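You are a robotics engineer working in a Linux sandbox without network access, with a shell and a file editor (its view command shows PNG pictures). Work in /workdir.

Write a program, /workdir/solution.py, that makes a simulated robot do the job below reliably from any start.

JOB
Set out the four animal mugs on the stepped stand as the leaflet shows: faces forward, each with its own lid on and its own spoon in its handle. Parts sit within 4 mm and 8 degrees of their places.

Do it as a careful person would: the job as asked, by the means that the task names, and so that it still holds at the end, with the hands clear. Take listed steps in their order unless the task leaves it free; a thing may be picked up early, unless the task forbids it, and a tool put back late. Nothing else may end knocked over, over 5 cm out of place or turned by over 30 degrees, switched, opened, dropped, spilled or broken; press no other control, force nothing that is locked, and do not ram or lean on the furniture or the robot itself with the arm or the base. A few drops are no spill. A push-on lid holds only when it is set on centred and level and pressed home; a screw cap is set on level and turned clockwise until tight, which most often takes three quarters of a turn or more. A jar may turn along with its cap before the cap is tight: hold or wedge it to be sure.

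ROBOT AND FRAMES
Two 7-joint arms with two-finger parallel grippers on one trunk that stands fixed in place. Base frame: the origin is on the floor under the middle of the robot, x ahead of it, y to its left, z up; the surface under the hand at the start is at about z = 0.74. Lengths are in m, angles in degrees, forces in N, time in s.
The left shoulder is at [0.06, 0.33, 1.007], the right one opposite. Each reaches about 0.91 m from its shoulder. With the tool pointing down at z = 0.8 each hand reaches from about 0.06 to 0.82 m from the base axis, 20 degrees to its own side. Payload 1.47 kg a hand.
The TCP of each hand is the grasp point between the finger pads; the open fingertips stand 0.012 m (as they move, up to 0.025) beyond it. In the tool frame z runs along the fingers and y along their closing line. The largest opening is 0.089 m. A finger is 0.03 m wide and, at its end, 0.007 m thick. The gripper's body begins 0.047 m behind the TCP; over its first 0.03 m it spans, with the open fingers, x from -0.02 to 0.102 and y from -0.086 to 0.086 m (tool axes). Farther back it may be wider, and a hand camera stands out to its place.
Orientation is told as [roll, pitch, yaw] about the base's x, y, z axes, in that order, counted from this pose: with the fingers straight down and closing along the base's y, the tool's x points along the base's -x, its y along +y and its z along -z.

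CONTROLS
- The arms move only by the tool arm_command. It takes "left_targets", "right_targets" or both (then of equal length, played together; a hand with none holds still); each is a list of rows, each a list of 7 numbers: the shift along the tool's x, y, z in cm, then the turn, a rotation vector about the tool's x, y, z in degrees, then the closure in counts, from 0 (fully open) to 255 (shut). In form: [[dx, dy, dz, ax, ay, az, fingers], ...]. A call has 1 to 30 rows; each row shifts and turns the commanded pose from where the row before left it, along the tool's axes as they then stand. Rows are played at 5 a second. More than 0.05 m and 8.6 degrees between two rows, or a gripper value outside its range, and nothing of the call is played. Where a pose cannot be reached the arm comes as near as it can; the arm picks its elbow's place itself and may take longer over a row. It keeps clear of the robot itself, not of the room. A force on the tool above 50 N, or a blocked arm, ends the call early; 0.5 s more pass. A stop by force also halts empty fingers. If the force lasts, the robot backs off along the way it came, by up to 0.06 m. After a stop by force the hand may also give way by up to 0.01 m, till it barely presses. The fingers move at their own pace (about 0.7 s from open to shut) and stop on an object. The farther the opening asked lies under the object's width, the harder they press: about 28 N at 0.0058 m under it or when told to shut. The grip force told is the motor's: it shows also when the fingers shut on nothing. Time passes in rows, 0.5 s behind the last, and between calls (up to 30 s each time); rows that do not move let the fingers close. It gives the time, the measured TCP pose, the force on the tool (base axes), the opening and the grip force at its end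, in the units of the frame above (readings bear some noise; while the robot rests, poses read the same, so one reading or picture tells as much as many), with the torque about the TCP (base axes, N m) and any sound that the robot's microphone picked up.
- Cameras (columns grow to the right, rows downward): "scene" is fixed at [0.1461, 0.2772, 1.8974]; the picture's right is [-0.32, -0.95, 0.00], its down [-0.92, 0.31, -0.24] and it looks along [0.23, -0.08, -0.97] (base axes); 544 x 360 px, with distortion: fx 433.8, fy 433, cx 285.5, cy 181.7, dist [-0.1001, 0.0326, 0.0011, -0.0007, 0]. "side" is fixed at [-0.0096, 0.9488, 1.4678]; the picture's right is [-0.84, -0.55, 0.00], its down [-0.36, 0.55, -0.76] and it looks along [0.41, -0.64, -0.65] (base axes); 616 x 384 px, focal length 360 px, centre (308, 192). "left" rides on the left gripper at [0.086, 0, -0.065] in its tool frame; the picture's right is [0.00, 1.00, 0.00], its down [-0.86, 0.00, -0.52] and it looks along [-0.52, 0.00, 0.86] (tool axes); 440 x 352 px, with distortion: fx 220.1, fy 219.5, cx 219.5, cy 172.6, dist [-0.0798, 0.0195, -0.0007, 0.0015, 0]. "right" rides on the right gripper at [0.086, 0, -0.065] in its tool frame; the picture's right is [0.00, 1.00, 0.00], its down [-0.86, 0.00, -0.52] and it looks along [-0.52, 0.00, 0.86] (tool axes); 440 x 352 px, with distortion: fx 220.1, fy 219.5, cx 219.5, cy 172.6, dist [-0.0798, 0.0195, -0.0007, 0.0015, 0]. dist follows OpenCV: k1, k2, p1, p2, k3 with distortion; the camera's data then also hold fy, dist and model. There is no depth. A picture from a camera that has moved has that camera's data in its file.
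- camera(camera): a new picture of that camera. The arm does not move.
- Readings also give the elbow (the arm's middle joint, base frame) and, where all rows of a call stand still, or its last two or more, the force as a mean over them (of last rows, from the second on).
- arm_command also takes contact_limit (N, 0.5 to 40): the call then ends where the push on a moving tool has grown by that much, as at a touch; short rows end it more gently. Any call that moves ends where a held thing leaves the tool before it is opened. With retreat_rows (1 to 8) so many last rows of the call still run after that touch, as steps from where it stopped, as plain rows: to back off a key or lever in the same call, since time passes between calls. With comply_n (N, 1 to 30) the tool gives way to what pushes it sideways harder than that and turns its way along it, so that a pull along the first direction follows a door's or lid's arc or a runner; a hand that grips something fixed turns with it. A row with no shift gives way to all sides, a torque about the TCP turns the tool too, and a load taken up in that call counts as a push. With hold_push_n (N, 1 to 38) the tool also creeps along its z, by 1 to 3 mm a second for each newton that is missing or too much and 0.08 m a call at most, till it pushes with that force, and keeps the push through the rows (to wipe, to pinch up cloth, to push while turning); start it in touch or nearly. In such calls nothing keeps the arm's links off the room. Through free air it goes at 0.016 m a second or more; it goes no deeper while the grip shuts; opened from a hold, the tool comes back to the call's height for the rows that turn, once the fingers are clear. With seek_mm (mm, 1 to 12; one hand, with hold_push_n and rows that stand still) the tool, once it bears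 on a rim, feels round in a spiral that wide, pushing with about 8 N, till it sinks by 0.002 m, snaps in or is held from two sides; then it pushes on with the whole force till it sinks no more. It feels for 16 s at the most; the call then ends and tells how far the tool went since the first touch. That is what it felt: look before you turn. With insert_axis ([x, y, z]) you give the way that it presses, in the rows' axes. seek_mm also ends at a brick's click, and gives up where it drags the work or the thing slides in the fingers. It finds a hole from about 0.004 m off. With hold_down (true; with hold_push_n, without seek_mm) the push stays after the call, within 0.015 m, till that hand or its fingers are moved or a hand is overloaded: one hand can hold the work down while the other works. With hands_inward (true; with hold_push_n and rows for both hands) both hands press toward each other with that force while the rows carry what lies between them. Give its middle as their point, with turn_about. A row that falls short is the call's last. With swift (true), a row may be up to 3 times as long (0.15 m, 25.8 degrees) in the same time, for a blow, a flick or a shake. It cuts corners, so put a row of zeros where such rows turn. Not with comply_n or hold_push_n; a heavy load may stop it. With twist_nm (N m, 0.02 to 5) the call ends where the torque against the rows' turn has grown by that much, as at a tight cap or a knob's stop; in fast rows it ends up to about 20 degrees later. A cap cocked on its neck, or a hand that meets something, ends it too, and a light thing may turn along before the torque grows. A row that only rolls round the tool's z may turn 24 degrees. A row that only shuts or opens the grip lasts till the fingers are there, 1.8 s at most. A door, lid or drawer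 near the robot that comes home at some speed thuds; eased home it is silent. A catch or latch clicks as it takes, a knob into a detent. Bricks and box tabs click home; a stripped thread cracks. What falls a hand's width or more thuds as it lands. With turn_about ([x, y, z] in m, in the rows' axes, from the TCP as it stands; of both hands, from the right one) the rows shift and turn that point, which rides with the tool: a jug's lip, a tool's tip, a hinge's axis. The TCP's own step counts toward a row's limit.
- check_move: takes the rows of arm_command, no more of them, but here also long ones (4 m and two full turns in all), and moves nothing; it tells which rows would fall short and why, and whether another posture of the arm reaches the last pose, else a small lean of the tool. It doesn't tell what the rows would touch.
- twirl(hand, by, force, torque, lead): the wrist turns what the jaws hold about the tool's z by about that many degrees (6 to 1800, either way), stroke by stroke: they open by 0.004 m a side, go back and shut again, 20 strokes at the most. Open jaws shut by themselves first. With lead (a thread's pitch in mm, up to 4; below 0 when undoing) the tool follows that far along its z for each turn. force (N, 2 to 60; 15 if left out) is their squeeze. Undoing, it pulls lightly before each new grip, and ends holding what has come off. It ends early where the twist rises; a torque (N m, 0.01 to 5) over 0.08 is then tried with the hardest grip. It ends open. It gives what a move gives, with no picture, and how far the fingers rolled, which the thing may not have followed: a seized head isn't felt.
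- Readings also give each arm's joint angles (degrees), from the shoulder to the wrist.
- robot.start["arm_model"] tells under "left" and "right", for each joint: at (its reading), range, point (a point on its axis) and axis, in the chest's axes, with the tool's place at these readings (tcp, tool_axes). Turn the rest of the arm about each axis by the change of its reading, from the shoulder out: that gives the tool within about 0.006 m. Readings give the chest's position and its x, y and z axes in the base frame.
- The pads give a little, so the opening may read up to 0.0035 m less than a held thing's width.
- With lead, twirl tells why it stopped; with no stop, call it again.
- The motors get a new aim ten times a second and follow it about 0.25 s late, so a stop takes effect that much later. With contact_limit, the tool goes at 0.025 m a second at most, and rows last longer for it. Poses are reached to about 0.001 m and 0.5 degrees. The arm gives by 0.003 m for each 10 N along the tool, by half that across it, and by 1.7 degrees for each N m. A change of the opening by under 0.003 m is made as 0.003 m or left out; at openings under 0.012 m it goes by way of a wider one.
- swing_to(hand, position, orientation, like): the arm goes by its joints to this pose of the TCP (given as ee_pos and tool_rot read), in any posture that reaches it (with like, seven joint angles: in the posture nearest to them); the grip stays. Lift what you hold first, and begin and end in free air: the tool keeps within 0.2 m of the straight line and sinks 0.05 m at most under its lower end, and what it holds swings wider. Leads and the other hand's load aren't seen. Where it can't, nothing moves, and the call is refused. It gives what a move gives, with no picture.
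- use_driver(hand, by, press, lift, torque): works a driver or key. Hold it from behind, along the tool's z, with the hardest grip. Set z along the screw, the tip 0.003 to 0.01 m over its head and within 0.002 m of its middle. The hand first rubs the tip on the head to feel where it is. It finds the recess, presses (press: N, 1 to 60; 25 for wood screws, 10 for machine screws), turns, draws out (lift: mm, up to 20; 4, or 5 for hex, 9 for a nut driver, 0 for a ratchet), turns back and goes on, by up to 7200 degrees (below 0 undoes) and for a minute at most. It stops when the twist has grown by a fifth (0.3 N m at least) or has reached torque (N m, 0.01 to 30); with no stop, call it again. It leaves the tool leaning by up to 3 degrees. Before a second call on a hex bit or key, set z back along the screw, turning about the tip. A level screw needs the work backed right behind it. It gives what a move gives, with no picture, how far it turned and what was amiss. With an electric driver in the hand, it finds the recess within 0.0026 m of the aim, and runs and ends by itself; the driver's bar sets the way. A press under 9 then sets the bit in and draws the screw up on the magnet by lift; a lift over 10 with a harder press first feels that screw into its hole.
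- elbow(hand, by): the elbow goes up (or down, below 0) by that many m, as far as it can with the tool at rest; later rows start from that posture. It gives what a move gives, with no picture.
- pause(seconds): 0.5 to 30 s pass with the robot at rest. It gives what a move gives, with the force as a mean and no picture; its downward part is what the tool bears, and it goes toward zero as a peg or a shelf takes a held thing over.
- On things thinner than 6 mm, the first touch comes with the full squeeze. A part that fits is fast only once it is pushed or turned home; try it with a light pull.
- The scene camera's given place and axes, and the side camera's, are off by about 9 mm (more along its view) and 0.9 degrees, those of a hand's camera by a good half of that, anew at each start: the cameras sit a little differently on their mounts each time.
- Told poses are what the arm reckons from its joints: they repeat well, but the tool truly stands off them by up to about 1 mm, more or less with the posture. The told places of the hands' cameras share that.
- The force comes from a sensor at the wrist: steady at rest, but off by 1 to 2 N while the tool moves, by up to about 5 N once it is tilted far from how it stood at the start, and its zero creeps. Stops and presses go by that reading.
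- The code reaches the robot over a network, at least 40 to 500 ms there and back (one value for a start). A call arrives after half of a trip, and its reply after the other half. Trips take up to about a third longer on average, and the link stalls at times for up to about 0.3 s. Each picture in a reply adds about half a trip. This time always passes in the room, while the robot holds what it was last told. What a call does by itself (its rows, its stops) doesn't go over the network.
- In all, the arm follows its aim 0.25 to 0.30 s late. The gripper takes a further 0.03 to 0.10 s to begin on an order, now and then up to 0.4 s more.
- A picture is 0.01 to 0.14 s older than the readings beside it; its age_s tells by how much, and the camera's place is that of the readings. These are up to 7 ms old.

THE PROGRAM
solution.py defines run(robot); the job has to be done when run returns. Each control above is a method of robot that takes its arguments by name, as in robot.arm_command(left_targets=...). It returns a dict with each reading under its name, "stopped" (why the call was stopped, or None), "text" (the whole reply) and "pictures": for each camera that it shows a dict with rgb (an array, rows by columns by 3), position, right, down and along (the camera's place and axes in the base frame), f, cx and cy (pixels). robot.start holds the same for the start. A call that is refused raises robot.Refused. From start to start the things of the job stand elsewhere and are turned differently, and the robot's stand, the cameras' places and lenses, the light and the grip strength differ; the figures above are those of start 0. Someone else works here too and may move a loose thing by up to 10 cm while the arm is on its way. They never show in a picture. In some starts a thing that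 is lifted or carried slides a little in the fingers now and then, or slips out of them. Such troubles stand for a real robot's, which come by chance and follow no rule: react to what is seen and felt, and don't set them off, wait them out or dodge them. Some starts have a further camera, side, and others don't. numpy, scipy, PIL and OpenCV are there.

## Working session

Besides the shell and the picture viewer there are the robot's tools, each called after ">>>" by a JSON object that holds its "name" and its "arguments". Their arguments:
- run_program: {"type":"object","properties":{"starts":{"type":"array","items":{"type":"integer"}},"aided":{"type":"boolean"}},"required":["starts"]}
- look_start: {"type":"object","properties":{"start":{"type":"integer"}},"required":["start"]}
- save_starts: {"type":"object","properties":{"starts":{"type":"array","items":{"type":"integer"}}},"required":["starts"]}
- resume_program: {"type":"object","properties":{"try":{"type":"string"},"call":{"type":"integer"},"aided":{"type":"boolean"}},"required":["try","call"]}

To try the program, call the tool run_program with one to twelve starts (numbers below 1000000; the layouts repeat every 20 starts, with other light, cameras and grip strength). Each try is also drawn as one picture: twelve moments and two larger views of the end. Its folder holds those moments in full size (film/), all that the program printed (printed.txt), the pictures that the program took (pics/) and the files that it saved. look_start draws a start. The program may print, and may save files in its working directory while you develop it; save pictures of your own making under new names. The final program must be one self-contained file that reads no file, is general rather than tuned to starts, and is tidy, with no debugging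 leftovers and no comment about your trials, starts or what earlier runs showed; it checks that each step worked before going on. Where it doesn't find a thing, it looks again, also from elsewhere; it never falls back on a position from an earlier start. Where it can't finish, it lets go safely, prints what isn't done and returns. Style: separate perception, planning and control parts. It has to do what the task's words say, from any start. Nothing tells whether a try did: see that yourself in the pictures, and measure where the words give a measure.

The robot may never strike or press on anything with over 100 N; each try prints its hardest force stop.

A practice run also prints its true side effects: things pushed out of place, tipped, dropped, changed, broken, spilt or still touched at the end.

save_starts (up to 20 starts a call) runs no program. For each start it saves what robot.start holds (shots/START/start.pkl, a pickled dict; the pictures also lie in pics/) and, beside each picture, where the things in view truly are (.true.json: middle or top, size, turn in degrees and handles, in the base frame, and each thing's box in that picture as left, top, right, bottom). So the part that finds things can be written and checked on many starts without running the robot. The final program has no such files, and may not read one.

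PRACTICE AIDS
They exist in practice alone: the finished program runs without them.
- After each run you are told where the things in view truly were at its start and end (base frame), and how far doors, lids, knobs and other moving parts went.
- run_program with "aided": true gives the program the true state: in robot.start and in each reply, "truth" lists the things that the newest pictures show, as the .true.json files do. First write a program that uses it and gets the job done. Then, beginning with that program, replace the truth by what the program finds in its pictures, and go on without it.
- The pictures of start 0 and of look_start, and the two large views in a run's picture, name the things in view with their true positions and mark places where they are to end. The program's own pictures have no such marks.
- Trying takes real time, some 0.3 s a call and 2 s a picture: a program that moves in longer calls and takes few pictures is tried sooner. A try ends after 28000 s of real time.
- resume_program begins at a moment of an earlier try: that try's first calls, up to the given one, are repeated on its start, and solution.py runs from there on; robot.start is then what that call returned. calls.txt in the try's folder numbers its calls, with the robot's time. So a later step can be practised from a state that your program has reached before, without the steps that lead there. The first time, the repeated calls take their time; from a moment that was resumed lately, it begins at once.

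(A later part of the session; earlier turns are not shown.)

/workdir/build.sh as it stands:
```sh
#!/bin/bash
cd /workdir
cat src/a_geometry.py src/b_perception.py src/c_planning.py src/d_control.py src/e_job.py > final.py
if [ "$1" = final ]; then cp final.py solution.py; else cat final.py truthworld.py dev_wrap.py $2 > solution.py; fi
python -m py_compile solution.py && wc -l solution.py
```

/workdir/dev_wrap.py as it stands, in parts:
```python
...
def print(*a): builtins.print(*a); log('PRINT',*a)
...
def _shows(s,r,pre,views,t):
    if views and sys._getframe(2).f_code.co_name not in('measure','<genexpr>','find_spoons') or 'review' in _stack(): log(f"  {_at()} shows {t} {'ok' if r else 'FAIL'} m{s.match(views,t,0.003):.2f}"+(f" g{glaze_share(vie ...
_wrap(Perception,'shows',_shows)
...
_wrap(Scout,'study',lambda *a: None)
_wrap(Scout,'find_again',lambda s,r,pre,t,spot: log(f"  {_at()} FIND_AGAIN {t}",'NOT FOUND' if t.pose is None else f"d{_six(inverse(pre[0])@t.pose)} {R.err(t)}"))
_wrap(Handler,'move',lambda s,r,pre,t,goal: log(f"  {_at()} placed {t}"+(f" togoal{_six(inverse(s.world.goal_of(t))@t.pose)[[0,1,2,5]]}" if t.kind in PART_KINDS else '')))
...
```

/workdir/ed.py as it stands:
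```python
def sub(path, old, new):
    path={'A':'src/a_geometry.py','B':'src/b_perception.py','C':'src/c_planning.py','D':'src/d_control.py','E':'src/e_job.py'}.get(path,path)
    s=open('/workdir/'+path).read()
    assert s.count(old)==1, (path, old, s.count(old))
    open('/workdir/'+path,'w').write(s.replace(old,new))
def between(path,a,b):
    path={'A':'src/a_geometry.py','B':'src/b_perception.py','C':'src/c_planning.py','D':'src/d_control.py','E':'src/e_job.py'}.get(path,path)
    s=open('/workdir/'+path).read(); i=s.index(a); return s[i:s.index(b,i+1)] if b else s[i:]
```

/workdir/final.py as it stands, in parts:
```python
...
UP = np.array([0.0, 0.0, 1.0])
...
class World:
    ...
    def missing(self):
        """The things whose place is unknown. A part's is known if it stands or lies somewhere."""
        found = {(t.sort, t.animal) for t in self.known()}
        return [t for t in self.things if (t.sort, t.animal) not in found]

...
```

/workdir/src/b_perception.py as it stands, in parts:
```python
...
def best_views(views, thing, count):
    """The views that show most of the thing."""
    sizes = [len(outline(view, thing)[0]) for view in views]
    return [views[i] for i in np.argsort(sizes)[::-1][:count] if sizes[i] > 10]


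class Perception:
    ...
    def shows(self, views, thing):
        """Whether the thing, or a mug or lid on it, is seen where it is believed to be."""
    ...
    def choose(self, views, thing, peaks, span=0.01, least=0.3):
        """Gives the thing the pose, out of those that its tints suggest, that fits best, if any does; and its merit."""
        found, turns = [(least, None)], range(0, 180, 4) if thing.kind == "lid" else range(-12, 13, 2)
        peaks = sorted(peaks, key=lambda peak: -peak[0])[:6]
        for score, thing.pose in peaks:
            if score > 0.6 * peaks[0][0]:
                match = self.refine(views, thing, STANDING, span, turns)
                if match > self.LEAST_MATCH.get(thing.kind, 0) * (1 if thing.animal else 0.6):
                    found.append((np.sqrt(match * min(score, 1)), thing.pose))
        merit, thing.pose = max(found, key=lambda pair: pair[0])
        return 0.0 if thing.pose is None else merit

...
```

```bash
cd /workdir && python - <<'E'
from ed import *
sub('B','''                if match > self.LEAST_MATCH.get(thing.kind, 0) * (1 if thing.animal else 0.6):
''','''                if match > 0.6 * self.LEAST_MATCH.get(thing.kind, 0) and (
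                        not thing.animal or self.shows(best_views(views, thing, 5), thing)):
''')
sub('dev_wrap.py',"not in('measure','<genexpr>','find_spoons')","not in('measure','<genexpr>','find_spoons','choose')")
sub('dev_wrap.py',"'NOT FOUND' if t.pose is None else","('NOT FOUND' if t in s.world.missing() else 'OTHER WAY UP') if t.pose is None else")
E
./build.sh; cat t_survey.py; export OMP_NUM_THREADS=1 OPENBLAS_NUM_THREADS=1; (time python t_survey.py 024 > s1.txt 2>&1 &  python t_survey.py 023 > s2.txt 2>&1; wait) 2>&1 | grep real; cut -c1-200 s1.txt s2.txt
```

```text
2112 solution.py
from pv import *
import pv
src=open('src/b_perception.py').read()
log=[]
class P2(M.Perception):
    def refine(s,views,t,*a):
        m=super().refine(views,t,*a); log.append((t,m,t.pose)); return m
    def choose(s,views,t,peaks,*a,**k):
        del log[:]; r=super().choose(views,t,peaks,*a,**k); pk=sorted(peaks,key=lambda p:-p[0])
        T=s.T.get((t.kind,t.animal)); 
        if T is None or t.kind=='leaflet': return r
        sc=[(np.sqrt(max(m,0)*min(p[0],1)),np.linalg.norm((pose-T)[:2,3])<.012 and (t.kind=='lid' or abs(M.yaw_of(M.inverse(T)@pose))<.15),m,p[0]) for (_,m,pose),p in zip(log,pk)]
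        good=max([x for x in sc if x[1]],default=(0,0,0,0)); bad=max([x for x in sc if not x[1]],default=(0,0,0,0))
        if good[0]-bad[0]<0.15 or t.kind=='block': print('  ',t,'good %.2f (m%.2f s%.2f) bad %.2f (m%.2f s%.2f)'%(good[0],*good[2:],bad[0],*bad[2:]),[round(float(p[0]),2) for p in pk[:3]],end='')
        return r
for d in sorted(sum([glob.glob('runs/'+p+'*') for p in sys.argv[1:]],[])):
    entry(d,0); L=pv._LL[d]; S=pickle.load(open(d+'/log.pkl','rb'))[0]
    chest=np.array(S['chest position']); w=M.World([M.Arm(S['arm_model'][s],chest).shoulder for s in('left','right')]); P=P2(w)
    idx=[i for i,e in enumerate(L) if e['tag']=='survey/overlook']; P.T=M.truth_poses(L[max(i for i,e in enumerate(L) if e['tag']=='survey')]['truth'].values())
    print(sn(d),end=''); P.find_missing([mkview(entry(d,i),P.cameras) for i in idx])
    print('',[str(t) for t in w.things if t.pose is None or (t.kind,t.animal) in P.T and t.kind!='leaflet' and np.linalg.norm((t.pose-P.T[t.kind,t.animal])[:2,3])>.012],flush=True)
real	5m51.256s
335   block good 0.43 (m0.26 s0.71) bad 0.28 (m0.18 s0.46) [0.71, 0.46, 0.39] ['frog lying spoon', 'bunny lying spoon', 'koala lying spoon', 'fox lying spoon', 'frog face-up mug', 'bunny face-up mug',
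336   block good 0.46 (m0.28 s0.75) bad 0.00 (m0.00 s0.00) [0.75, 0.44, 0.43] ['frog lying spoon', 'bunny lying spoon', 'koala lying spoon', 'fox lying spoon', 'frog face-up mug', 'bunny face-up mug',
337   block good 0.48 (m0.31 s0.73) bad 0.31 (m0.20 s0.47) [0.73, 0.47, 0.41] ['frog lying spoon', 'bunny lying spoon', 'koala lying spoon', 'fox lying spoon', 'frog face-up mug', 'bunny face-up mug',
338   block good 0.42 (m0.25 s0.70) bad 0.31 (m0.21 s0.47) [0.7, 0.47, 0.4] ['frog lying spoon', 'bunny lying spoon', 'koala lying spoon', 'fox lying spoon', 'frog face-up mug', 'bunny face-up mug', '
339   block good 0.43 (m0.26 s0.73) bad 0.27 (m0.16 s0.45) [0.73, 0.45, 0.41] ['frog lying spoon', 'bunny lying spoon', 'koala lying spoon', 'fox lying spoon', 'frog face-up mug', 'bunny face-up mug',
340   block good 0.44 (m0.30 s0.65) bad 0.32 (m0.24 s0.44) [0.65, 0.44, 0.37] ['koala spoon', 'frog lying spoon', 'bunny lying spoon', 'koala lying spoon', 'fox lying spoon', 'frog face-up mug', 'bunn
341   block good 0.47 (m0.30 s0.72) bad 0.30 (m0.20 s0.44) [0.72, 0.44, 0.41] ['frog lying spoon', 'bunny lying spoon', 'koala lying spoon', 'fox lying spoon', 'frog face-up mug', 'bunny face-up mug',
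342   block good 0.41 (m0.23 s0.73) bad 0.00 (m0.00 s0.00) [0.73, 0.4, 0.03] ['frog lying spoon', 'bunny lying spoon', 'koala lying spoon', 'fox lying spoon', 'frog face-up mug', 'bunny face-up mug', 
346   block good 0.39 (m0.21 s0.72) bad 0.26 (m0.15 s0.45) [0.72, 0.45, 0.41] ['frog lying spoon', 'bunny lying spoon', 'koala lying spoon', 'fox lying spoon', 'frog face-up mug', 'bunny face-up mug',
350   block good 0.51 (m0.31 s0.84) bad 0.00 (m0.00 s0.00) [0.84, 0.48, 0.48] ['frog lying spoon', 'bunny lying spoon', 'koala lying spoon', 'fox lying spoon', 'frog face-up mug', 'bunny face-up mug',
353   block good 0.42 (m0.23 s0.75) bad 0.27 (m0.16 s0.46) [0.75, 0.46, 0.41] ['frog lying spoon', 'bunny lying spoon', 'koala lying spoon', 'fox lying spoon', 'frog face-up mug', 'bunny face-up mug',
366   block good 0.49 (m0.30 s0.82) bad 0.33 (m0.20 s0.53) [0.82, 0.53, 0.46] ['frog lying spoon', 'bunny lying spoon', 'koala lying spoon', 'fox lying spoon', 'frog face-up mug', 'bunny face-up mug',
323   block good 0.44 (m0.28 s0.70) bad 0.00 (m0.00 s0.00) [0.7, 0.41, 0.41] ['frog lying spoon', 'bunny lying spoon', 'koala lying spoon', 'fox lying spoon', 'frog face-up mug', 'bunny face-up mug', 
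324   block good 0.43 (m0.26 s0.71) bad 0.00 (m0.00 s0.00) [0.71, 0.41, 0.39] ['koala spoon', 'frog lying spoon', 'bunny lying spoon', 'koala lying spoon', 'fox lying spoon', 'frog face-up mug', 'bunn
325   block good 0.49 (m0.31 s0.78) bad 0.32 (m0.22 s0.48) [0.78, 0.48, 0.45] ['frog lying spoon', 'bunny lying spoon', 'koala lying spoon', 'fox lying spoon', 'frog face-up mug', 'bunny face-up mug',
326   block good 0.45 (m0.26 s0.78) bad 0.31 (m0.19 s0.51) [0.78, 0.51, 0.43] ['frog lying spoon', 'bunny lying spoon', 'koala lying spoon', 'fox lying spoon', 'frog face-up mug', 'bunny face-up mug',
327   frog mug good 0.75 (m0.56 s1.10) bad 0.61 (m0.55 s0.66) [1.1, 0.69, 0.66]   block good 0.42 (m0.26 s0.67) bad 0.25 (m0.16 s0.41) [0.67, 0.41, 0.38] ['frog lying spoon', 'bunny lying spoon', 'koa
328   block good 0.45 (m0.28 s0.74) bad 0.00 (m0.00 s0.00) [0.74, 0.43, 0.42] ['frog lying spoon', 'bunny lying spoon', 'koala lying spoon', 'fox lying spoon', 'frog face-up mug', 'bunny face-up mug',
329   block good 0.44 (m0.26 s0.73) bad 0.31 (m0.21 s0.45) [0.73, 0.45, 0.41] ['frog lying spoon', 'bunny lying spoon', 'koala lying spoon', 'fox lying spoon', 'frog face-up mug', 'bunny face-up mug',
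330   block good 0.47 (m0.28 s0.79) bad 0.00 (m0.00 s0.00) [0.79, 0.46, 0.43] ['frog lying spoon', 'bunny lying spoon', 'koala lying spoon', 'fox lying spoon', 'frog face-up mug', 'bunny face-up mug',
331   block good 0.44 (m0.26 s0.74) bad 0.26 (m0.15 s0.48) [0.74, 0.48, 0.42] ['frog lying spoon', 'bunny lying spoon', 'koala lying spoon', 'fox lying spoon', 'frog face-up mug', 'bunny face-up mug',
332   block good 0.49 (m0.32 s0.77) bad 0.33 (m0.22 s0.50) [0.77, 0.5, 0.43] ['frog lying spoon', 'bunny lying spoon', 'koala lying spoon', 'fox lying spoon', 'frog face-up mug', 'bunny face-up mug', 
333   block good 0.42 (m0.23 s0.78) bad 0.28 (m0.16 s0.48) [0.78, 0.48, 0.46] ['frog lying spoon', 'bunny lying spoon', 'koala lying spoon', 'fox lying spoon', 'frog face-up mug', 'bunny face-up mug',
334   block good 0.42 (m0.25 s0.71) bad 0.28 (m0.18 s0.44) [0.71, 0.44, 0.39] ['frog lying spoon', 'bunny lying spoon', 'koala lying spoon', 'fox lying spoon', 'frog face-up mug', 'bunny face-up mug',
```

```bash
cd /workdir && sed -i "s/for t in w.things if t.pose is None or/for t in w.things if t.kind not in M.FALLEN if t.pose is None or/" t_survey.py; cat s1.txt s2.txt | python -c "
import sys,re
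for l in sys.stdin:
    m=[x for x in eval(l[l.rindex('['):]) if 'lying' not in x and 'face-' not in x]
    if m: print(l[:4],m)"
```

```text
340  ['koala spoon']
324  ['koala spoon']
```

>>> {"name": "run_program", "arguments": {"starts": [343,344,345,347,348,349,351,352,354,355,356,357], "aided": true}}

```text
start 343: the program ran to its end; ended at 697 s after 432 calls; force stops 0; side effects: none; picture: runs/027_start343/film.png
truly, at the start (base frame, m): stepped mug stand middle [0.385, 0.16, 0.773], turned -90.0 degrees; bunny mug middle [0.273, 0.386, 0.776], turned -94.0 degrees; bunny lid middle [0.573, 0.027, 0.762], turned -43.0 degrees; pink china spoon middle [0.452, -0.098, 0.803], turned -101.0 degrees; frog mug middle [0.444, 0.543, 0.776], turned -53.0 degrees; frog lid middle [0.323, -0.111, 0.758], turned -35.0 degrees; green china spoon middle [0.432, -0.2, 0.803], turned -101.0 degrees; fox mug middle [0.583, 0.392, 0.776], turned 39.0 degrees; fox lid middle [0.563, -0.089, 0.758], turned -5.0 degrees; orange china spoon middle [0.442, -0.149, 0.803], turned -101.0 degrees; koala mug middle [0.295, 0.539, 0.776], turned 64.0 degrees; koala lid middle [0.298, -0.252, 0.758], turned -117.0 degrees; grey china spoon middle [0.461, -0.047, 0.803], turned -101.0 degrees; spoon block middle [0.448, -0.123, 0.758], turned -101.0 degrees
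truly, at the end (base frame, m): stepped mug stand middle [0.385, 0.16, 0.773], turned -90.0 degrees; bunny mug middle [0.445, 0.239, 0.838], turned -90.0 degrees; bunny lid middle [0.445, 0.257, 0.889], turned -91.0 degrees; pink china spoon middle [0.444, 0.192, 0.877], turned -90.0 degrees; frog mug middle [0.445, 0.081, 0.838], turned -90.0 degrees; frog lid middle [0.446, 0.099, 0.885], turned -91.0 degrees; green china spoon middle [0.446, 0.034, 0.877], turned -90.0 degrees; fox mug middle [0.331, 0.236, 0.8], turned -93.0 degrees; fox lid middle [0.331, 0.254, 0.847], turned -93.0 degrees; orange china spoon middle [0.328, 0.189, 0.839], turned -91.0 degrees; koala mug middle [0.33, 0.082, 0.8], turned -91.0 degrees; koala lid middle [0.33, 0.101, 0.847], turned -91.0 degrees; grey china spoon middle [0.329, 0.036, 0.839], turned -90.0 degrees; red glass pane middle [0.355, -0.695, 0.794], turned -90.0 degrees; red glass pane middle [0.355, -0.775, 0.794], turned -90.0 degrees; red glass pane middle [0.355, -0.855, 0.794], turned -90.0 degrees
All parts are in their places.

start 344: the program ran to its end; ended at 1068 s after 673 calls; force stops 0; side effects: none; picture: runs/027_start344/film.png
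truly, at the start (base frame, m): stepped mug stand middle [0.448, 0.255, 0.773], turned -92.0 degrees; bunny mug middle [0.309, 0.503, 0.776], turned -129.0 degrees; bunny lid middle [0.399, -0.205, 0.762], turned 112.0 degrees; pink china spoon middle [0.516, -0.041, 0.803], turned -73.0 degrees; frog mug middle [0.508, 0.65, 0.776], turned -57.0 degrees; frog lid middle [0.252, 0.006, 0.758], turned -94.0 degrees; green china spoon middle [0.546, -0.14, 0.803], turned -73.0 degrees; fox mug middle [0.497, 0.498, 0.776], turned 7.0 degrees; fox lid middle [0.266, -0.13, 0.758], turned -172.0 degrees; orange china spoon middle [0.531, -0.091, 0.803], turned -73.0 degrees; koala mug middle [0.293, 0.694, 0.776], turned -75.0 degrees; koala lid middle [0.373, 0.004, 0.758], turned -76.0 degrees; grey china spoon middle [0.501, 0.009, 0.803], turned -73.0 degrees; spoon block middle [0.525, -0.065, 0.758], turned -73.0 degrees; mug display leaflet middle [0.732, 0.279, 0.873], turned -84.0 degrees
truly, at the end (base frame, m): stepped mug stand middle [0.448, 0.255, 0.773], turned -92.0 degrees; bunny mug middle [0.511, 0.329, 0.838], turned -93.0 degrees; bunny lid middle [0.512, 0.346, 0.889], turned -94.0 degrees; pink china spoon middle [0.509, 0.283, 0.877], turned -93.0 degrees; frog mug middle [0.504, 0.173, 0.838], turned -94.0 degrees; frog lid middle [0.506, 0.191, 0.885], turned -95.0 degrees; green china spoon middle [0.501, 0.127, 0.877], turned -93.0 degrees; fox mug middle [0.396, 0.334, 0.8], turned -93.0 degrees; fox lid middle [0.396, 0.352, 0.847], turned -95.0 degrees; orange china spoon middle [0.393, 0.287, 0.839], turned -95.0 degrees; koala mug middle [0.389, 0.179, 0.8], turned -93.0 degrees; koala lid middle [0.391, 0.197, 0.847], turned -93.0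 degrees; grey china spoon middle [0.387, 0.132, 0.839], turned -93.0 degrees; red glass pane middle [0.355, -0.675, 0.794], turned -90.0 degrees; red glass pane middle [0.355, -0.595, 0.794], turned -90.0 degrees; red glass pane middle [0.355, -0.755, 0.794], turned -90.0 degrees
All parts are in their places.

start 345: the program ran to its end; ended at 646 s after 430 calls; force stops 0; side effects: none; picture: runs/027_start345/film.png
truly, at the start (base frame, m): stepped mug stand middle [0.526, 0.309, 0.773], turned -174.0 degrees; bunny mug middle [0.455, 0.547, 0.776], turned -26.0 degrees; bunny lid middle [0.562, -0.203, 0.762], turned -110.0 degrees; pink china spoon middle [0.543, 0.066, 0.803], turned -90.0 degrees; frog mug middle [0.523, 0.761, 0.776], turned 151.0 degrees; frog lid middle [0.447, 0.069, 0.758], turned -158.0 degrees; green china spoon middle [0.544, -0.038, 0.803], turned -90.0 degrees; fox mug middle [0.623, 0.543, 0.776], turned -55.0 degrees; fox lid middle [0.394, -0.068, 0.758], turned -20.0 degrees; orange china spoon middle [0.544, 0.014, 0.803], turned -90.0 degrees; koala mug middle [0.377, 0.715, 0.776], turned -116.0 degrees; koala lid middle [0.697, 0.048, 0.758], turned 91.0 degrees; grey china spoon middle [0.543, 0.118, 0.803], turned -90.0 degrees; spoon block middle [0.545, 0.04, 0.758], turned -90.0 degrees; mug display leaflet middle [0.842, 0.335, 0.873], turned -81.0 degrees
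truly, at the end (base frame, m): stepped mug stand middle [0.526, 0.309, 0.773], turned -174.0 degrees; bunny mug middle [0.611, 0.258, 0.838], turned -174.0 degrees; bunny lid middle [0.627, 0.259, 0.889], turned -174.0 degrees; pink china spoon middle [0.564, 0.252, 0.877], turned -174.0 degrees; frog mug middle [0.456, 0.241, 0.838], turned -175.0 degrees; frog lid middle [0.474, 0.242, 0.885], turned -175.0 degrees; green china spoon middle [0.41, 0.237, 0.877], turned -174.0 degrees; fox mug middle [0.597, 0.372, 0.8], turned -174.0 degrees; fox lid middle [0.615, 0.375, 0.847], turned -174.0 degrees; orange china spoon middle [0.55, 0.368, 0.839], turned -174.0 degrees; koala mug middle [0.443, 0.355, 0.8], turned -174.0 degrees; koala lid middle [0.462, 0.357, 0.847], turned -174.0 degrees; grey china spoon middle [0.397, 0.35, 0.839], turned -174.0 degrees; red glass pane middle [0.455, -0.625, 0.794], turned -90.0 degrees; red glass pane middle [0.455, -0.705, 0.794], turned -90.0 degrees; red glass pane middle [0.455, -0.545, 0.794], turned -90.0 degrees
All parts are in their places.

start 347: the program ran to its end; ended at 754 s after 447 calls; force stops 0; side effects: none; picture: runs/027_start347/film.png
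truly, at the start (base frame, m): stepped mug stand middle [0.435, 0.26, 0.773], turned -90.0 degrees; bunny mug middle [0.379, 0.482, 0.776], turned -179.0 degrees; bunny lid middle [0.437, -0.074, 0.762], turned -92.0 degrees; pink china spoon middle [0.55, -0.018, 0.803], turned -77.0 degrees; frog mug middle [0.556, 0.62, 0.776], turned 83.0 degrees; frog lid middle [0.328, 0.014, 0.758], turned -4.0 degrees; green china spoon middle [0.574, -0.12, 0.803], turned -77.0 degrees; fox mug middle [0.552, 0.485, 0.776], turned -23.0 degrees; fox lid middle [0.331, -0.107, 0.758], turned 164.0 degrees; orange china spoon middle [0.562, -0.069, 0.803], turned -77.0 degrees; koala mug middle [0.392, 0.649, 0.776], turned 159.0 degrees; koala lid middle [0.443, 0.028, 0.758], turned -79.0 degrees; grey china spoon middle [0.538, 0.032, 0.803], turned -77.0 degrees; spoon block middle [0.557, -0.043, 0.758], turned -77.0 degrees; mug display leaflet middle [0.778, 0.199, 0.873], turned -92.0 degrees
truly, at the end (base frame, m): stepped mug stand middle [0.435, 0.26, 0.773], turned -90.0 degrees; bunny mug middle [0.495, 0.338, 0.838], turned -90.0 degrees; bunny lid middle [0.495, 0.355, 0.889], turned -90.0 degrees; pink china spoon middle [0.496, 0.292, 0.877], turned -91.0 degrees; frog mug middle [0.495, 0.182, 0.838], turned -90.0 degrees; frog lid middle [0.495, 0.2, 0.885], turned -91.0 degrees; green china spoon middle [0.495, 0.137, 0.877], turned -90.0 degrees; fox mug middle [0.38, 0.337, 0.8], turned -91.0 degrees; fox lid middle [0.381, 0.355, 0.847], turned -91.0 degrees; orange china spoon middle [0.379, 0.291, 0.839], turned -90.0 degrees; koala mug middle [0.38, 0.183, 0.8], turned -90.0 degrees; koala lid middle [0.381, 0.201, 0.847], turned -90.0 degrees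; grey china spoon middle [0.38, 0.137, 0.839], turned -90.0 degrees; red glass pane middle [0.405, -0.675, 0.794], turned -90.0 degrees; red glass pane middle [0.405, -0.595, 0.794], turned -90.0 degrees; pane rack middle [0.455, -0.675, 0.751], turned -90.0 degrees
All parts are in their places.

start 348: the program ran to its end; ended at 834 s after 457 calls; force stops 0; side effects: none; picture: runs/027_start348/film.png
truly, at the start (base frame, m): stepped mug stand middle [0.407, 0.249, 0.773], turned 88.0 degrees; bunny mug middle [0.475, 0.523, 0.776], turned -118.0 degrees; bunny lid middle [0.47, -0.03, 0.762], turned -126.0 degrees; pink china spoon middle [0.576, 0.031, 0.803], turned -89.0 degrees; frog mug middle [0.539, 0.672, 0.776], turned 27.0 degrees; frog lid middle [0.307, 0.017, 0.758], turned -88.0 degrees; green china spoon middle [0.577, -0.073, 0.803], turned -89.0 degrees; fox mug middle [0.622, 0.42, 0.776], turned -105.0 degrees; fox lid middle [0.509, -0.24, 0.758], turned -90.0 degrees; orange china spoon middle [0.577, -0.021, 0.803], turned -89.0 degrees; koala mug middle [0.35, 0.629, 0.776], turned -82.0 degrees; koala lid middle [0.618, 0.249, 0.758], turned 78.0 degrees; grey china spoon middle [0.576, 0.083, 0.803], turned -89.0 degrees; spoon block middle [0.578, 0.005, 0.758], turned -89.0 degrees; mug display leaflet middle [0.812, 0.113, 0.873], turned -94.0 degrees
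truly, at the end (base frame, m): stepped mug stand middle [0.407, 0.249, 0.773], turned 88.0 degrees; bunny mug middle [0.343, 0.175, 0.838], turned 88.0 degrees; bunny lid middle [0.342, 0.158, 0.889], turned 88.0 degrees; pink china spoon middle [0.344, 0.221, 0.877], turned 87.0 degrees; frog mug middle [0.35, 0.329, 0.838], turned 87.0 degrees; frog lid middle [0.35, 0.311, 0.885], turned 87.0 degrees; green china spoon middle [0.353, 0.375, 0.877], turned 88.0 degrees; fox mug middle [0.459, 0.169, 0.8], turned 87.0 degrees; fox lid middle [0.459, 0.151, 0.847], turned 87.0 degrees; orange china spoon middle [0.462, 0.215, 0.839], turned 87.0 degrees; koala mug middle [0.466, 0.324, 0.8], turned 87.0 degrees; koala lid middle [0.465, 0.306, 0.847], turned 87.0 degrees; grey china spoon middle [0.469, 0.371, 0.839], turned 88.0 degrees; red glass pane middle [0.405, -0.675, 0.794], turned -90.0 degrees; red glass pane middle [0.405, -0.595, 0.794], turned -90.0 degrees; teal glass pane middle [0.505, -0.595, 0.794], turned -90.0 degrees
All parts are in their places.

start 349: the program ran to its end; ended at 656 s after 439 calls; force stops 0; side effects: none; picture: runs/027_start349/film.png
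truly, at the start (base frame, m): stepped mug stand middle [0.491, 0.306, 0.773], turned -174.0 degrees; bunny mug middle [0.267, 0.376, 0.776], turned 83.0 degrees; bunny lid middle [0.424, -0.072, 0.762], turned -75.0 degrees; pink china spoon middle [0.557, 0.064, 0.803], turned -109.0 degrees; frog mug middle [0.497, 0.694, 0.776], turned 166.0 degrees; frog lid middle [0.278, 0.08, 0.758], turned -93.0 degrees; green china spoon middle [0.523, -0.034, 0.803], turned -109.0 degrees; fox mug middle [0.562, 0.534, 0.776], turned 134.0 degrees; fox lid middle [0.314, -0.056, 0.758], turned -178.0 degrees; orange china spoon middle [0.54, 0.015, 0.803], turned -109.0 degrees; koala mug middle [0.31, 0.653, 0.776], turned -109.0 degrees; koala lid middle [0.396, 0.044, 0.758], turned -83.0 degrees; grey china spoon middle [0.574, 0.113, 0.803], turned -109.0 degrees; spoon block middle [0.55, 0.039, 0.758], turned -109.0 degrees
truly, at the end (base frame, m): stepped mug stand middle [0.491, 0.306, 0.773], turned -174.0 degrees; bunny mug middle [0.575, 0.256, 0.838], turned -174.0 degrees; bunny lid middle [0.591, 0.258, 0.889], turned -174.0 degrees; pink china spoon middle [0.528, 0.251, 0.877], turned -174.0 degrees; frog mug middle [0.42, 0.24, 0.838], turned -175.0 degrees; frog lid middle [0.438, 0.241, 0.885], turned -174.0 degrees; green china spoon middle [0.374, 0.236, 0.877], turned -174.0 degrees; fox mug middle [0.563, 0.369, 0.8], turned -173.0 degrees; fox lid middle [0.58, 0.371, 0.847], turned -174.0 degrees; orange china spoon middle [0.517, 0.363, 0.839], turned -174.0 degrees; koala mug middle [0.408, 0.353, 0.8], turned -174.0 degrees; koala lid middle [0.426, 0.355, 0.847], turned -173.0 degrees; grey china spoon middle [0.362, 0.348, 0.839],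 turned -174.0 degrees; red glass pane middle [0.355, -0.625, 0.794], turned -90.0 degrees; red glass pane middle [0.355, -0.705, 0.794], turned -90.0 degrees; red glass pane middle [0.355, -0.545, 0.794], turned -90.0 degrees
All parts are in their places.

start 351: the program ran to its end; ended at 684 s after 450 calls; force stops 0; side effects: none; picture: runs/027_start351/film.png
truly, at the start (base frame, m): stepped mug stand middle [0.413, 0.151, 0.773], turned -90.0 degrees; bunny mug middle [0.308, 0.437, 0.776], turned -112.0 degrees; bunny lid middle [0.316, -0.305, 0.762], turned 146.0 degrees; pink china spoon middle [0.506, -0.134, 0.803], turned -89.0 degrees; frog mug middle [0.513, 0.52, 0.776], turned -176.0 degrees; frog lid middle [0.268, -0.066, 0.758], turned -88.0 degrees; green china spoon middle [0.507, -0.238, 0.803], turned -89.0 degrees; fox mug middle [0.415, 0.4, 0.776], turned -91.0 degrees; fox lid middle [0.298, -0.182, 0.758], turned -85.0 degrees; orange china spoon middle [0.507, -0.186, 0.803], turned -89.0 degrees; koala mug middle [0.335, 0.588, 0.776], turned -159.0 degrees; koala lid middle [0.416, -0.114, 0.758], turned -87.0 degrees; grey china spoon middle [0.505, -0.082, 0.803], turned -89.0 degrees; mug display leaflet middle [0.684, 0.182, 0.873], turned -100.0 degrees; spoon block middle [0.508, -0.16, 0.758], turned -89.0 degrees
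truly, at the end (base frame, m): stepped mug stand middle [0.413, 0.151, 0.773], turned -90.0 degrees; bunny mug middle [0.473, 0.229, 0.838], turned -90.0 degrees; bunny lid middle [0.474, 0.246, 0.889], turned -91.0 degrees; pink china spoon middle [0.473, 0.182, 0.877], turned -91.0 degrees; frog mug middle [0.473, 0.073, 0.838], turned -90.0 degrees; frog lid middle [0.474, 0.091, 0.885], turned -91.0 degrees; green china spoon middle [0.473, 0.026, 0.877], turned -90.0 degrees; fox mug middle [0.358, 0.229, 0.8], turned -91.0 degrees; fox lid middle [0.358, 0.246, 0.847], turned -92.0 degrees; orange china spoon middle [0.357, 0.183, 0.839], turned -91.0 degrees; koala mug middle [0.358, 0.073, 0.8], turned -91.0 degrees; koala lid middle [0.359, 0.09, 0.847], turned -91.0 degrees; grey china spoon middle [0.357, 0.026, 0.839], turned -90.0 degrees; red glass pane middle [0.355, -0.695, 0.794], turned -90.0 degrees; red glass pane middle [0.355, -0.775, 0.794], turned -90.0 degrees; teal glass pane middle [0.455, -0.695, 0.794], turned -90.0 degrees
All parts are in their places.

start 352: the program ran to its end; ended at 809 s after 485 calls; force stops 0; side effects: none; picture: runs/027_start352/film.png
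truly, at the start (base frame, m): stepped mug stand middle [0.383, 0.202, 0.773], turned -91.0 degrees; bunny mug middle [0.402, 0.49, 0.776], turned -4.0 degrees; bunny lid middle [0.579, 0.117, 0.762], turned 85.0 degrees; pink china spoon middle [0.489, -0.064, 0.803], turned -90.0 degrees; frog mug middle [0.441, 0.669, 0.776], turned -127.0 degrees; frog lid middle [0.26, -0.142, 0.758], turned 80.0 degrees; green china spoon middle [0.489, -0.168, 0.803], turned -90.0 degrees; fox mug middle [0.565, 0.481, 0.776], turned 13.0 degrees; fox lid middle [0.375, -0.151, 0.758], turned -130.0 degrees; orange china spoon middle [0.489, -0.116, 0.803], turned -90.0 degrees; koala mug middle [0.25, 0.695, 0.776], turned 78.0 degrees; koala lid middle [0.371, -0.026, 0.758], turned -79.0 degrees; grey china spoon middle [0.489, -0.012, 0.803], turned -90.0 degrees; spoon block middle [0.49, -0.09, 0.758], turned -90.0 degrees; mug display leaflet middle [0.762, 0.272, 0.873], turned -85.0 degrees
truly, at the end (base frame, m): stepped mug stand middle [0.383, 0.202, 0.773], turned -91.0 degrees; bunny mug middle [0.445, 0.279, 0.838], turned -92.0 degrees; bunny lid middle [0.446, 0.296, 0.889], turned -92.0 degrees; pink china spoon middle [0.444, 0.233, 0.877], turned -92.0 degrees; frog mug middle [0.442, 0.123, 0.838], turned -91.0 degrees; frog lid middle [0.443, 0.142, 0.885], turned -92.0 degrees; green china spoon middle [0.441, 0.077, 0.877], turned -91.0 degrees; fox mug middle [0.33, 0.281, 0.8], turned -91.0 degrees; fox lid middle [0.331, 0.3, 0.847], turned -91.0 degrees; orange china spoon middle [0.329, 0.235, 0.839], turned -91.0 degrees; koala mug middle [0.327, 0.126, 0.8], turned -91.0 degrees; koala lid middle [0.328, 0.144, 0.847], turned -92.0 degrees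; grey china spoon middle [0.325, 0.08, 0.839], turned -91.0 degrees; red glass pane middle [0.355, -0.645, 0.794], turned -90.0 degrees; red glass pane middle [0.355, -0.725, 0.794], turned -90.0 degrees; teal glass pane middle [0.455, -0.645, 0.794], turned -90.0 degrees
All parts are in their places.

start 354: the program ran to its end; ended at 751 s after 436 calls; force stops 0; side effects: none; picture: runs/027_start354/film.png
truly, at the start (base frame, m): stepped mug stand middle [0.482, 0.203, 0.773], turned -94.0 degrees; bunny mug middle [0.296, 0.429, 0.776], turned 165.0 degrees; bunny lid middle [0.416, -0.273, 0.762], turned -81.0 degrees; pink china spoon middle [0.517, -0.075, 0.803], turned -73.0 degrees; frog mug middle [0.424, 0.715, 0.776], turned 131.0 degrees; frog lid middle [0.275, -0.013, 0.758], turned -74.0 degrees; green china spoon middle [0.547, -0.174, 0.803], turned -73.0 degrees; fox mug middle [0.602, 0.457, 0.776], turned 77.0 degrees; fox lid middle [0.288, -0.271, 0.758], turned -98.0 degrees; orange china spoon middle [0.532, -0.125, 0.803], turned -73.0 degrees; koala mug middle [0.457, 0.509, 0.776], turned 164.0 degrees; koala lid middle [0.401, -0.03, 0.758], turned -74.0 degrees; grey china spoon middle [0.502, -0.025, 0.803], turned -73.0 degrees; spoon block middle [0.526, -0.099, 0.758], turned -73.0 degrees
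truly, at the end (base frame, m): stepped mug stand middle [0.482, 0.203, 0.773], turned -94.0 degrees; bunny mug middle [0.547, 0.277, 0.838], turned -93.0 degrees; bunny lid middle [0.549, 0.295, 0.889], turned -93.0 degrees; pink china spoon middle [0.544, 0.23, 0.877], turned -94.0 degrees; frog mug middle [0.538, 0.122, 0.838], turned -93.0 degrees; frog lid middle [0.54, 0.14, 0.885], turned -94.0 degrees; green china spoon middle [0.536, 0.075, 0.877], turned -94.0 degrees; fox mug middle [0.432, 0.285, 0.8], turned -95.0 degrees; fox lid middle [0.434, 0.303, 0.847], turned -95.0 degrees; orange china spoon middle [0.428, 0.238, 0.839], turned -94.0 degrees; koala mug middle [0.423, 0.129, 0.8], turned -94.0 degrees; koala lid middle [0.425, 0.146, 0.847], turned -94.0 degrees; grey china spoon middle [0.42, 0.083, 0.839], turned -94.0 degrees; red glass pane middle [0.355, -0.645, 0.794], turned -90.0 degrees; red glass pane middle [0.355, -0.725, 0.794], turned -90.0 degrees; pane rack middle [0.405, -0.725, 0.751], turned -90.0 degrees
All parts are in their places.

start 355: the program ran to its end; ended at 685 s after 448 calls; force stops 0; side effects: none; picture: runs/027_start355/film.png
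truly, at the start (base frame, m): stepped mug stand middle [0.429, 0.178, 0.773], turned -7.0 degrees; bunny mug middle [0.315, 0.397, 0.776], turned -124.0 degrees; bunny lid middle [0.305, -0.311, 0.762], turned 85.0 degrees; pink china spoon middle [0.473, -0.098, 0.803], turned -88.0 degrees; frog mug middle [0.434, 0.596, 0.776], turned -100.0 degrees; frog lid middle [0.589, -0.133, 0.758], turned 111.0 degrees; green china spoon middle [0.477, -0.202, 0.803], turned -88.0 degrees; fox mug middle [0.506, 0.387, 0.776], turned -175.0 degrees; fox lid middle [0.37, -0.141, 0.758], turned 30.0 degrees; orange china spoon middle [0.475, -0.15, 0.803], turned -88.0 degrees; koala mug middle [0.293, 0.602, 0.776], turned 109.0 degrees; koala lid middle [0.281, -0.02, 0.758], turned 177.0 degrees; grey china spoon middle [0.472, -0.046, 0.803], turned -88.0 degrees; spoon block middle [0.476, -0.124, 0.758], turned -88.0 degrees; mug display leaflet middle [0.711, 0.174, 0.873], turned -92.0 degrees
truly, at the end (base frame, m): stepped mug stand middle [0.429, 0.178, 0.773], turned -7.0 degrees; bunny mug middle [0.359, 0.247, 0.838], turned -6.0 degrees; bunny lid middle [0.34, 0.249, 0.889], turned -6.0 degrees; pink china spoon middle [0.406, 0.242, 0.877], turned -6.0 degrees; frog mug middle [0.513, 0.228, 0.838], turned -7.0 degrees; frog lid middle [0.497, 0.23, 0.885], turned -7.0 degrees; green china spoon middle [0.559, 0.223, 0.877], turned -7.0 degrees; fox mug middle [0.345, 0.132, 0.8], turned -7.0 degrees; fox lid middle [0.328, 0.134, 0.847], turned -8.0 degrees; orange china spoon middle [0.391, 0.126, 0.839], turned -7.0 degrees; koala mug middle [0.5, 0.114, 0.8], turned -8.0 degrees; koala lid middle [0.483, 0.116, 0.847], turned -8.0 degrees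; grey china spoon middle [0.547, 0.107, 0.839], turned -7.0 degrees; red glass pane middle [0.355, -0.695, 0.794], turned -90.0 degrees; red glass pane middle [0.355, -0.775, 0.794], turned -90.0 degrees; red glass pane middle [0.355, -0.855, 0.794], turned -90.0 degrees
All parts are in their places.

start 356: the program ran to its end; ended at 790 s after 431 calls; force stops 0; side effects: none; picture: runs/027_start356/film.png
truly, at the start (base frame, m): stepped mug stand middle [0.401, 0.299, 0.773], turned -80.0 degrees; bunny mug middle [0.608, 0.572, 0.776], turned -175.0 degrees; bunny lid middle [0.446, -0.076, 0.762], turned -76.0 degrees; pink china spoon middle [0.609, 0.099, 0.803], turned -100.0 degrees; frog mug middle [0.515, 0.734, 0.776], turned 31.0 degrees; frog lid middle [0.408, 0.058, 0.758], turned -10.0 degrees; green china spoon middle [0.591, -0.004, 0.803], turned -100.0 degrees; fox mug middle [0.635, 0.359, 0.776], turned -18.0 degrees; fox lid middle [0.32, -0.094, 0.758], turned -79.0 degrees; orange china spoon middle [0.6, 0.048, 0.803], turned -100.0 degrees; koala mug middle [0.384, 0.581, 0.776], turned 151.0 degrees; koala lid middle [0.432, -0.203, 0.758], turned 18.0 degrees; grey china spoon middle [0.619, 0.15, 0.803], turned -100.0 degrees; spoon block middle [0.606, 0.073, 0.758], turned -100.0 degrees; mug display leaflet middle [0.813, 0.193, 0.873], turned -90.0 degrees
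truly, at the end (base frame, m): stepped mug stand middle [0.401, 0.299, 0.773], turned -80.0 degrees; bunny mug middle [0.447, 0.385, 0.838], turned -81.0 degrees; bunny lid middle [0.444, 0.402, 0.889], turned -81.0 degrees; pink china spoon middle [0.455, 0.34, 0.877], turned -81.0 degrees; frog mug middle [0.473, 0.232, 0.838], turned -82.0 degrees; frog lid middle [0.469, 0.25, 0.885], turned -83.0 degrees; green china spoon middle [0.479, 0.186, 0.877], turned -81.0 degrees; fox mug middle [0.333, 0.367, 0.8], turned -81.0 degrees; fox lid middle [0.331, 0.384, 0.847], turned -82.0 degrees; orange china spoon middle [0.34, 0.321, 0.839], turned -81.0 degrees; koala mug middle [0.36, 0.213, 0.8], turned -82.0 degrees; koala lid middle [0.357, 0.231, 0.847], turned -81.0 degrees; grey china spoon middle [0.366, 0.166, 0.839], turned -81.0 degrees; red glass pane middle [0.405, -0.675, 0.794], turned -90.0 degrees; red glass pane middle [0.405, -0.595, 0.794], turned -90.0 degrees; red glass pane middle [0.405, -0.755, 0.794], turned -90.0 degrees
All parts are in their places.

start 357: the program ran to its end; ended at 655 s after 449 calls; force stops 0; side effects: none; picture: runs/027_start357/film.png
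truly, at the start (base frame, m): stepped mug stand middle [0.485, 0.21, 0.773], turned -90.0 degrees; bunny mug middle [0.392, 0.476, 0.776], turned -20.0 degrees; bunny lid middle [0.491, -0.144, 0.762], turned -101.0 degrees; pink china spoon middle [0.584, -0.066, 0.803], turned -88.0 degrees; frog mug middle [0.632, 0.674, 0.776], turned 73.0 degrees; frog lid middle [0.515, -0.302, 0.758], turned -109.0 degrees; green china spoon middle [0.588, -0.17, 0.803], turned -88.0 degrees; fox mug middle [0.549, 0.492, 0.776], turned -123.0 degrees; fox lid middle [0.384, -0.268, 0.758], turned -126.0 degrees; orange china spoon middle [0.586, -0.118, 0.803], turned -88.0 degrees; koala mug middle [0.431, 0.639, 0.776], turned -50.0 degrees; koala lid middle [0.474, -0.029, 0.758], turned -77.0 degrees; grey china spoon middle [0.583, -0.014, 0.803], turned -88.0 degrees; mug display leaflet middle [0.767, 0.2, 0.873], turned -85.0 degrees; spoon block middle [0.587, -0.092, 0.758], turned -88.0 degrees
truly, at the end (base frame, m): stepped mug stand middle [0.485, 0.21, 0.773], turned -90.0 degrees; bunny mug middle [0.546, 0.287, 0.838], turned -90.0 degrees; bunny lid middle [0.546, 0.305, 0.889], turned -90.0 degrees; pink china spoon middle [0.546, 0.24, 0.877], turned -90.0 degrees; frog mug middle [0.545, 0.131, 0.838], turned -91.0 degrees; frog lid middle [0.546, 0.149, 0.885], turned -92.0 degrees; green china spoon middle [0.545, 0.084, 0.877], turned -90.0 degrees; fox mug middle [0.43, 0.288, 0.8], turned -90.0 degrees; fox lid middle [0.43, 0.306, 0.847], turned -90.0 degrees; orange china spoon middle [0.429, 0.242, 0.839], turned -90.0 degrees; koala mug middle [0.43, 0.133, 0.8], turned -90.0 degrees; koala lid middle [0.431, 0.152, 0.847], turned -90.0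 degrees; grey china spoon middle [0.431, 0.086, 0.839], turned -90.0 degrees; red glass pane middle [0.455, -0.645, 0.794], turned -90.0 degrees; red glass pane middle [0.455, -0.725, 0.794], turned -90.0 degrees; red glass pane middle [0.455, -0.805, 0.794], turned -90.0 degrees
All parts are in their places.
```

```bash
cd /workdir; python odd.py 027 | cut -c1-160
```

```text
== runs/027_start343
 n422 p96 shows fox mug ok m0.35 g0.47 err[-2.5 -1.1 0. 2.9]
 n422 p96 shows fox spoon ok m0.47 g0.46 err[-3. 2.7 0. 0.9]
  TRUE worst: ['fox mug [ 1.5  1.9  0.  -3. ]']
== runs/027_start344
 n105 p25 held bunny mug m0.07 d[-0. 0. 0. 0. -0. -0.] togoal[-0.1 -0.2 30.2 0.1 -0.2 0.1] err[ 4.6 2.2 27.2 1.6]
 n112 p26 held bunny mug m-0.01 d[-0. -0. 0. 0. 0. 0.] togoal[-160.7 -200.4 -31.3 -0. 0.2 -36.2] err[-12.6 -18. 36.7 22.3] TILT58
 STOP 115 bunny_mug:move/put_back stopped in row 2 (left hand): the force on the tool changed by as much as was asked; the commanded pose now lies on the row's 
 SETBACK move n119 p26: the bunny mug is not where it was
 n128 p28 measure bunny mug FAIL m0.06 d[ 0. 0. -0.] err[-81.4 32. 37. 48.4] TILT91
 n128 p28 find_missing(2) still missing: ['bunny mug']
 n128 p28 FIND_AGAIN bunny mug OTHER WAY UP
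 n195 p44 held koala mug m0.50 d[ 0.5 -1. -2.7 1.3 0.8 -0.4] togoal[ 0.1 -0.8 27.2 1.2 0.8 -0.3] err[0.1 0.3 3.2 3.2]
 n199 p45 held koala mug m0.46 d[ 0.4 0.5 0.3 0.3 -0.1 0. ] togoal[ 0.7 1. 2.5 0.3 -0.1 -0.3] err[ 0.9 -0.5 3.5 3.2] TILT3
 n203 p46 held koala mug m0.47 d[ 0.2 -1. 0.3 -0.4 -0.4 0.5] togoal[ 0.3 -1.4 2.9 -0.6 -0.4 0.7] err[ 1.5 -0.8 3.9 4.2] TILT3
 n330 p75 marks koala lid [0.79, 0.68]
  TRUE worst: ['frog mug [ 2.5 -0.6  0.  -2. ]']
== runs/027_start345
 n228 p52 marks koala lid [0.71, 0.77]
  TRUE worst: []
== runs/027_start347
 STOP 121 koala_mug:move/reach_for stopped in row 2 (left hand): the force on the tool changed by as much as was asked; the commanded pose now lies on the row's
 n123 p29 measure koala mug FAIL m0.03 d[-0. 0. 0.] err[-65.4 -8.4 0. 1.3]
 SETBACK move n125 p29: the koala mug is not where it was
 n133 p31 measure koala mug FAIL m0.00 d[-0. 0. 0.] err[-65.4 -8.4 0. 1.3]
 n133 p31 FIND_AGAIN koala mug d[66.4 8.3 -0. 0. -0. -1.5] err[ 0.8 1.4 0. -0.2]
 n251 p56 marks koala lid [0.48, 0.4]
 n381 p84 shows koala spoon ok m0.41 g0.78 err[-0.9 -3.6 -0. 0.3]
 n410 p91 shows fox spoon ok m0.57 g0.80 err[-0.4 -4. -0. -0.2]
  TRUE worst: []
== runs/027_start348
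  TRUE worst: []
== runs/027_start349
  TRUE worst: []
== runs/027_start351
 STOP 124 koala_mug:move/reach_for stopped in row 2 (left hand): the force on the tool changed by as much as was asked; the commanded pose now lies on the row's
 n126 p30 measure koala mug FAIL m0.08 d[0. 0. 0.] err[60.9 38.7 0. -2. ]
 SETBACK move n128 p30: the koala mug is not where it was
 n136 p32 measure koala mug FAIL m0.08 d[0. 0. 0.] err[60.9 38.7 0. -2. ]
 n136 p32 FIND_AGAIN koala mug d[-58.9 -40.3 -0. -0. -0. 2. ] err[ 0.6 0.5 -0. 0. ]
  TRUE worst: []
== runs/027_start352
 STOP 121 koala_mug:move/lift stopped in row 5 (left hand): the held thing left the tool; the commanded pose is now the measured one
 SETBACK move n126 p29: the koala mug is not where it was
 n134 p31 FIND_AGAIN koala mug d[-3.7 2.3 0. -0. -0. -0.9] err[-0.1 1.1 0. -0.1]
 STOP 302 fox_lid:move/lift stopped in row 5 (left hand): the held thing left the tool; the commanded pose is now the measured one
 SETBACK move n307 p66: the fox lid is not where it was
 n315 p68 FIND_AGAIN fox lid d[-0.7 3.4 -0. -0. -0. -7.9] err[-0.1 0.3 0. -0.4]
  TRUE worst: []
== runs/027_start354
  TRUE worst: []
== runs/027_start355
  TRUE worst: []
== runs/027_start356
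  TRUE worst: []
== runs/027_start357
 n161 p38 measure frog lid FAIL m0.02 d[-0. 0. -0.] err[ -3.9 -66.6 0. 177.5]
 SETBACK study n161 p38: the frog lid is not where it was
 n170 p40 measure frog lid FAIL m-0.02 d[-0. 0. -0.] err[ -3.9 -66.6 0. 177.5]
 n170 p40 FIND_AGAIN frog lid d[ -0.9 -66.2 -0. 0. 0. 3.1] err[ -0.1 -0.5 0. -179.5]
  TRUE worst: []
```

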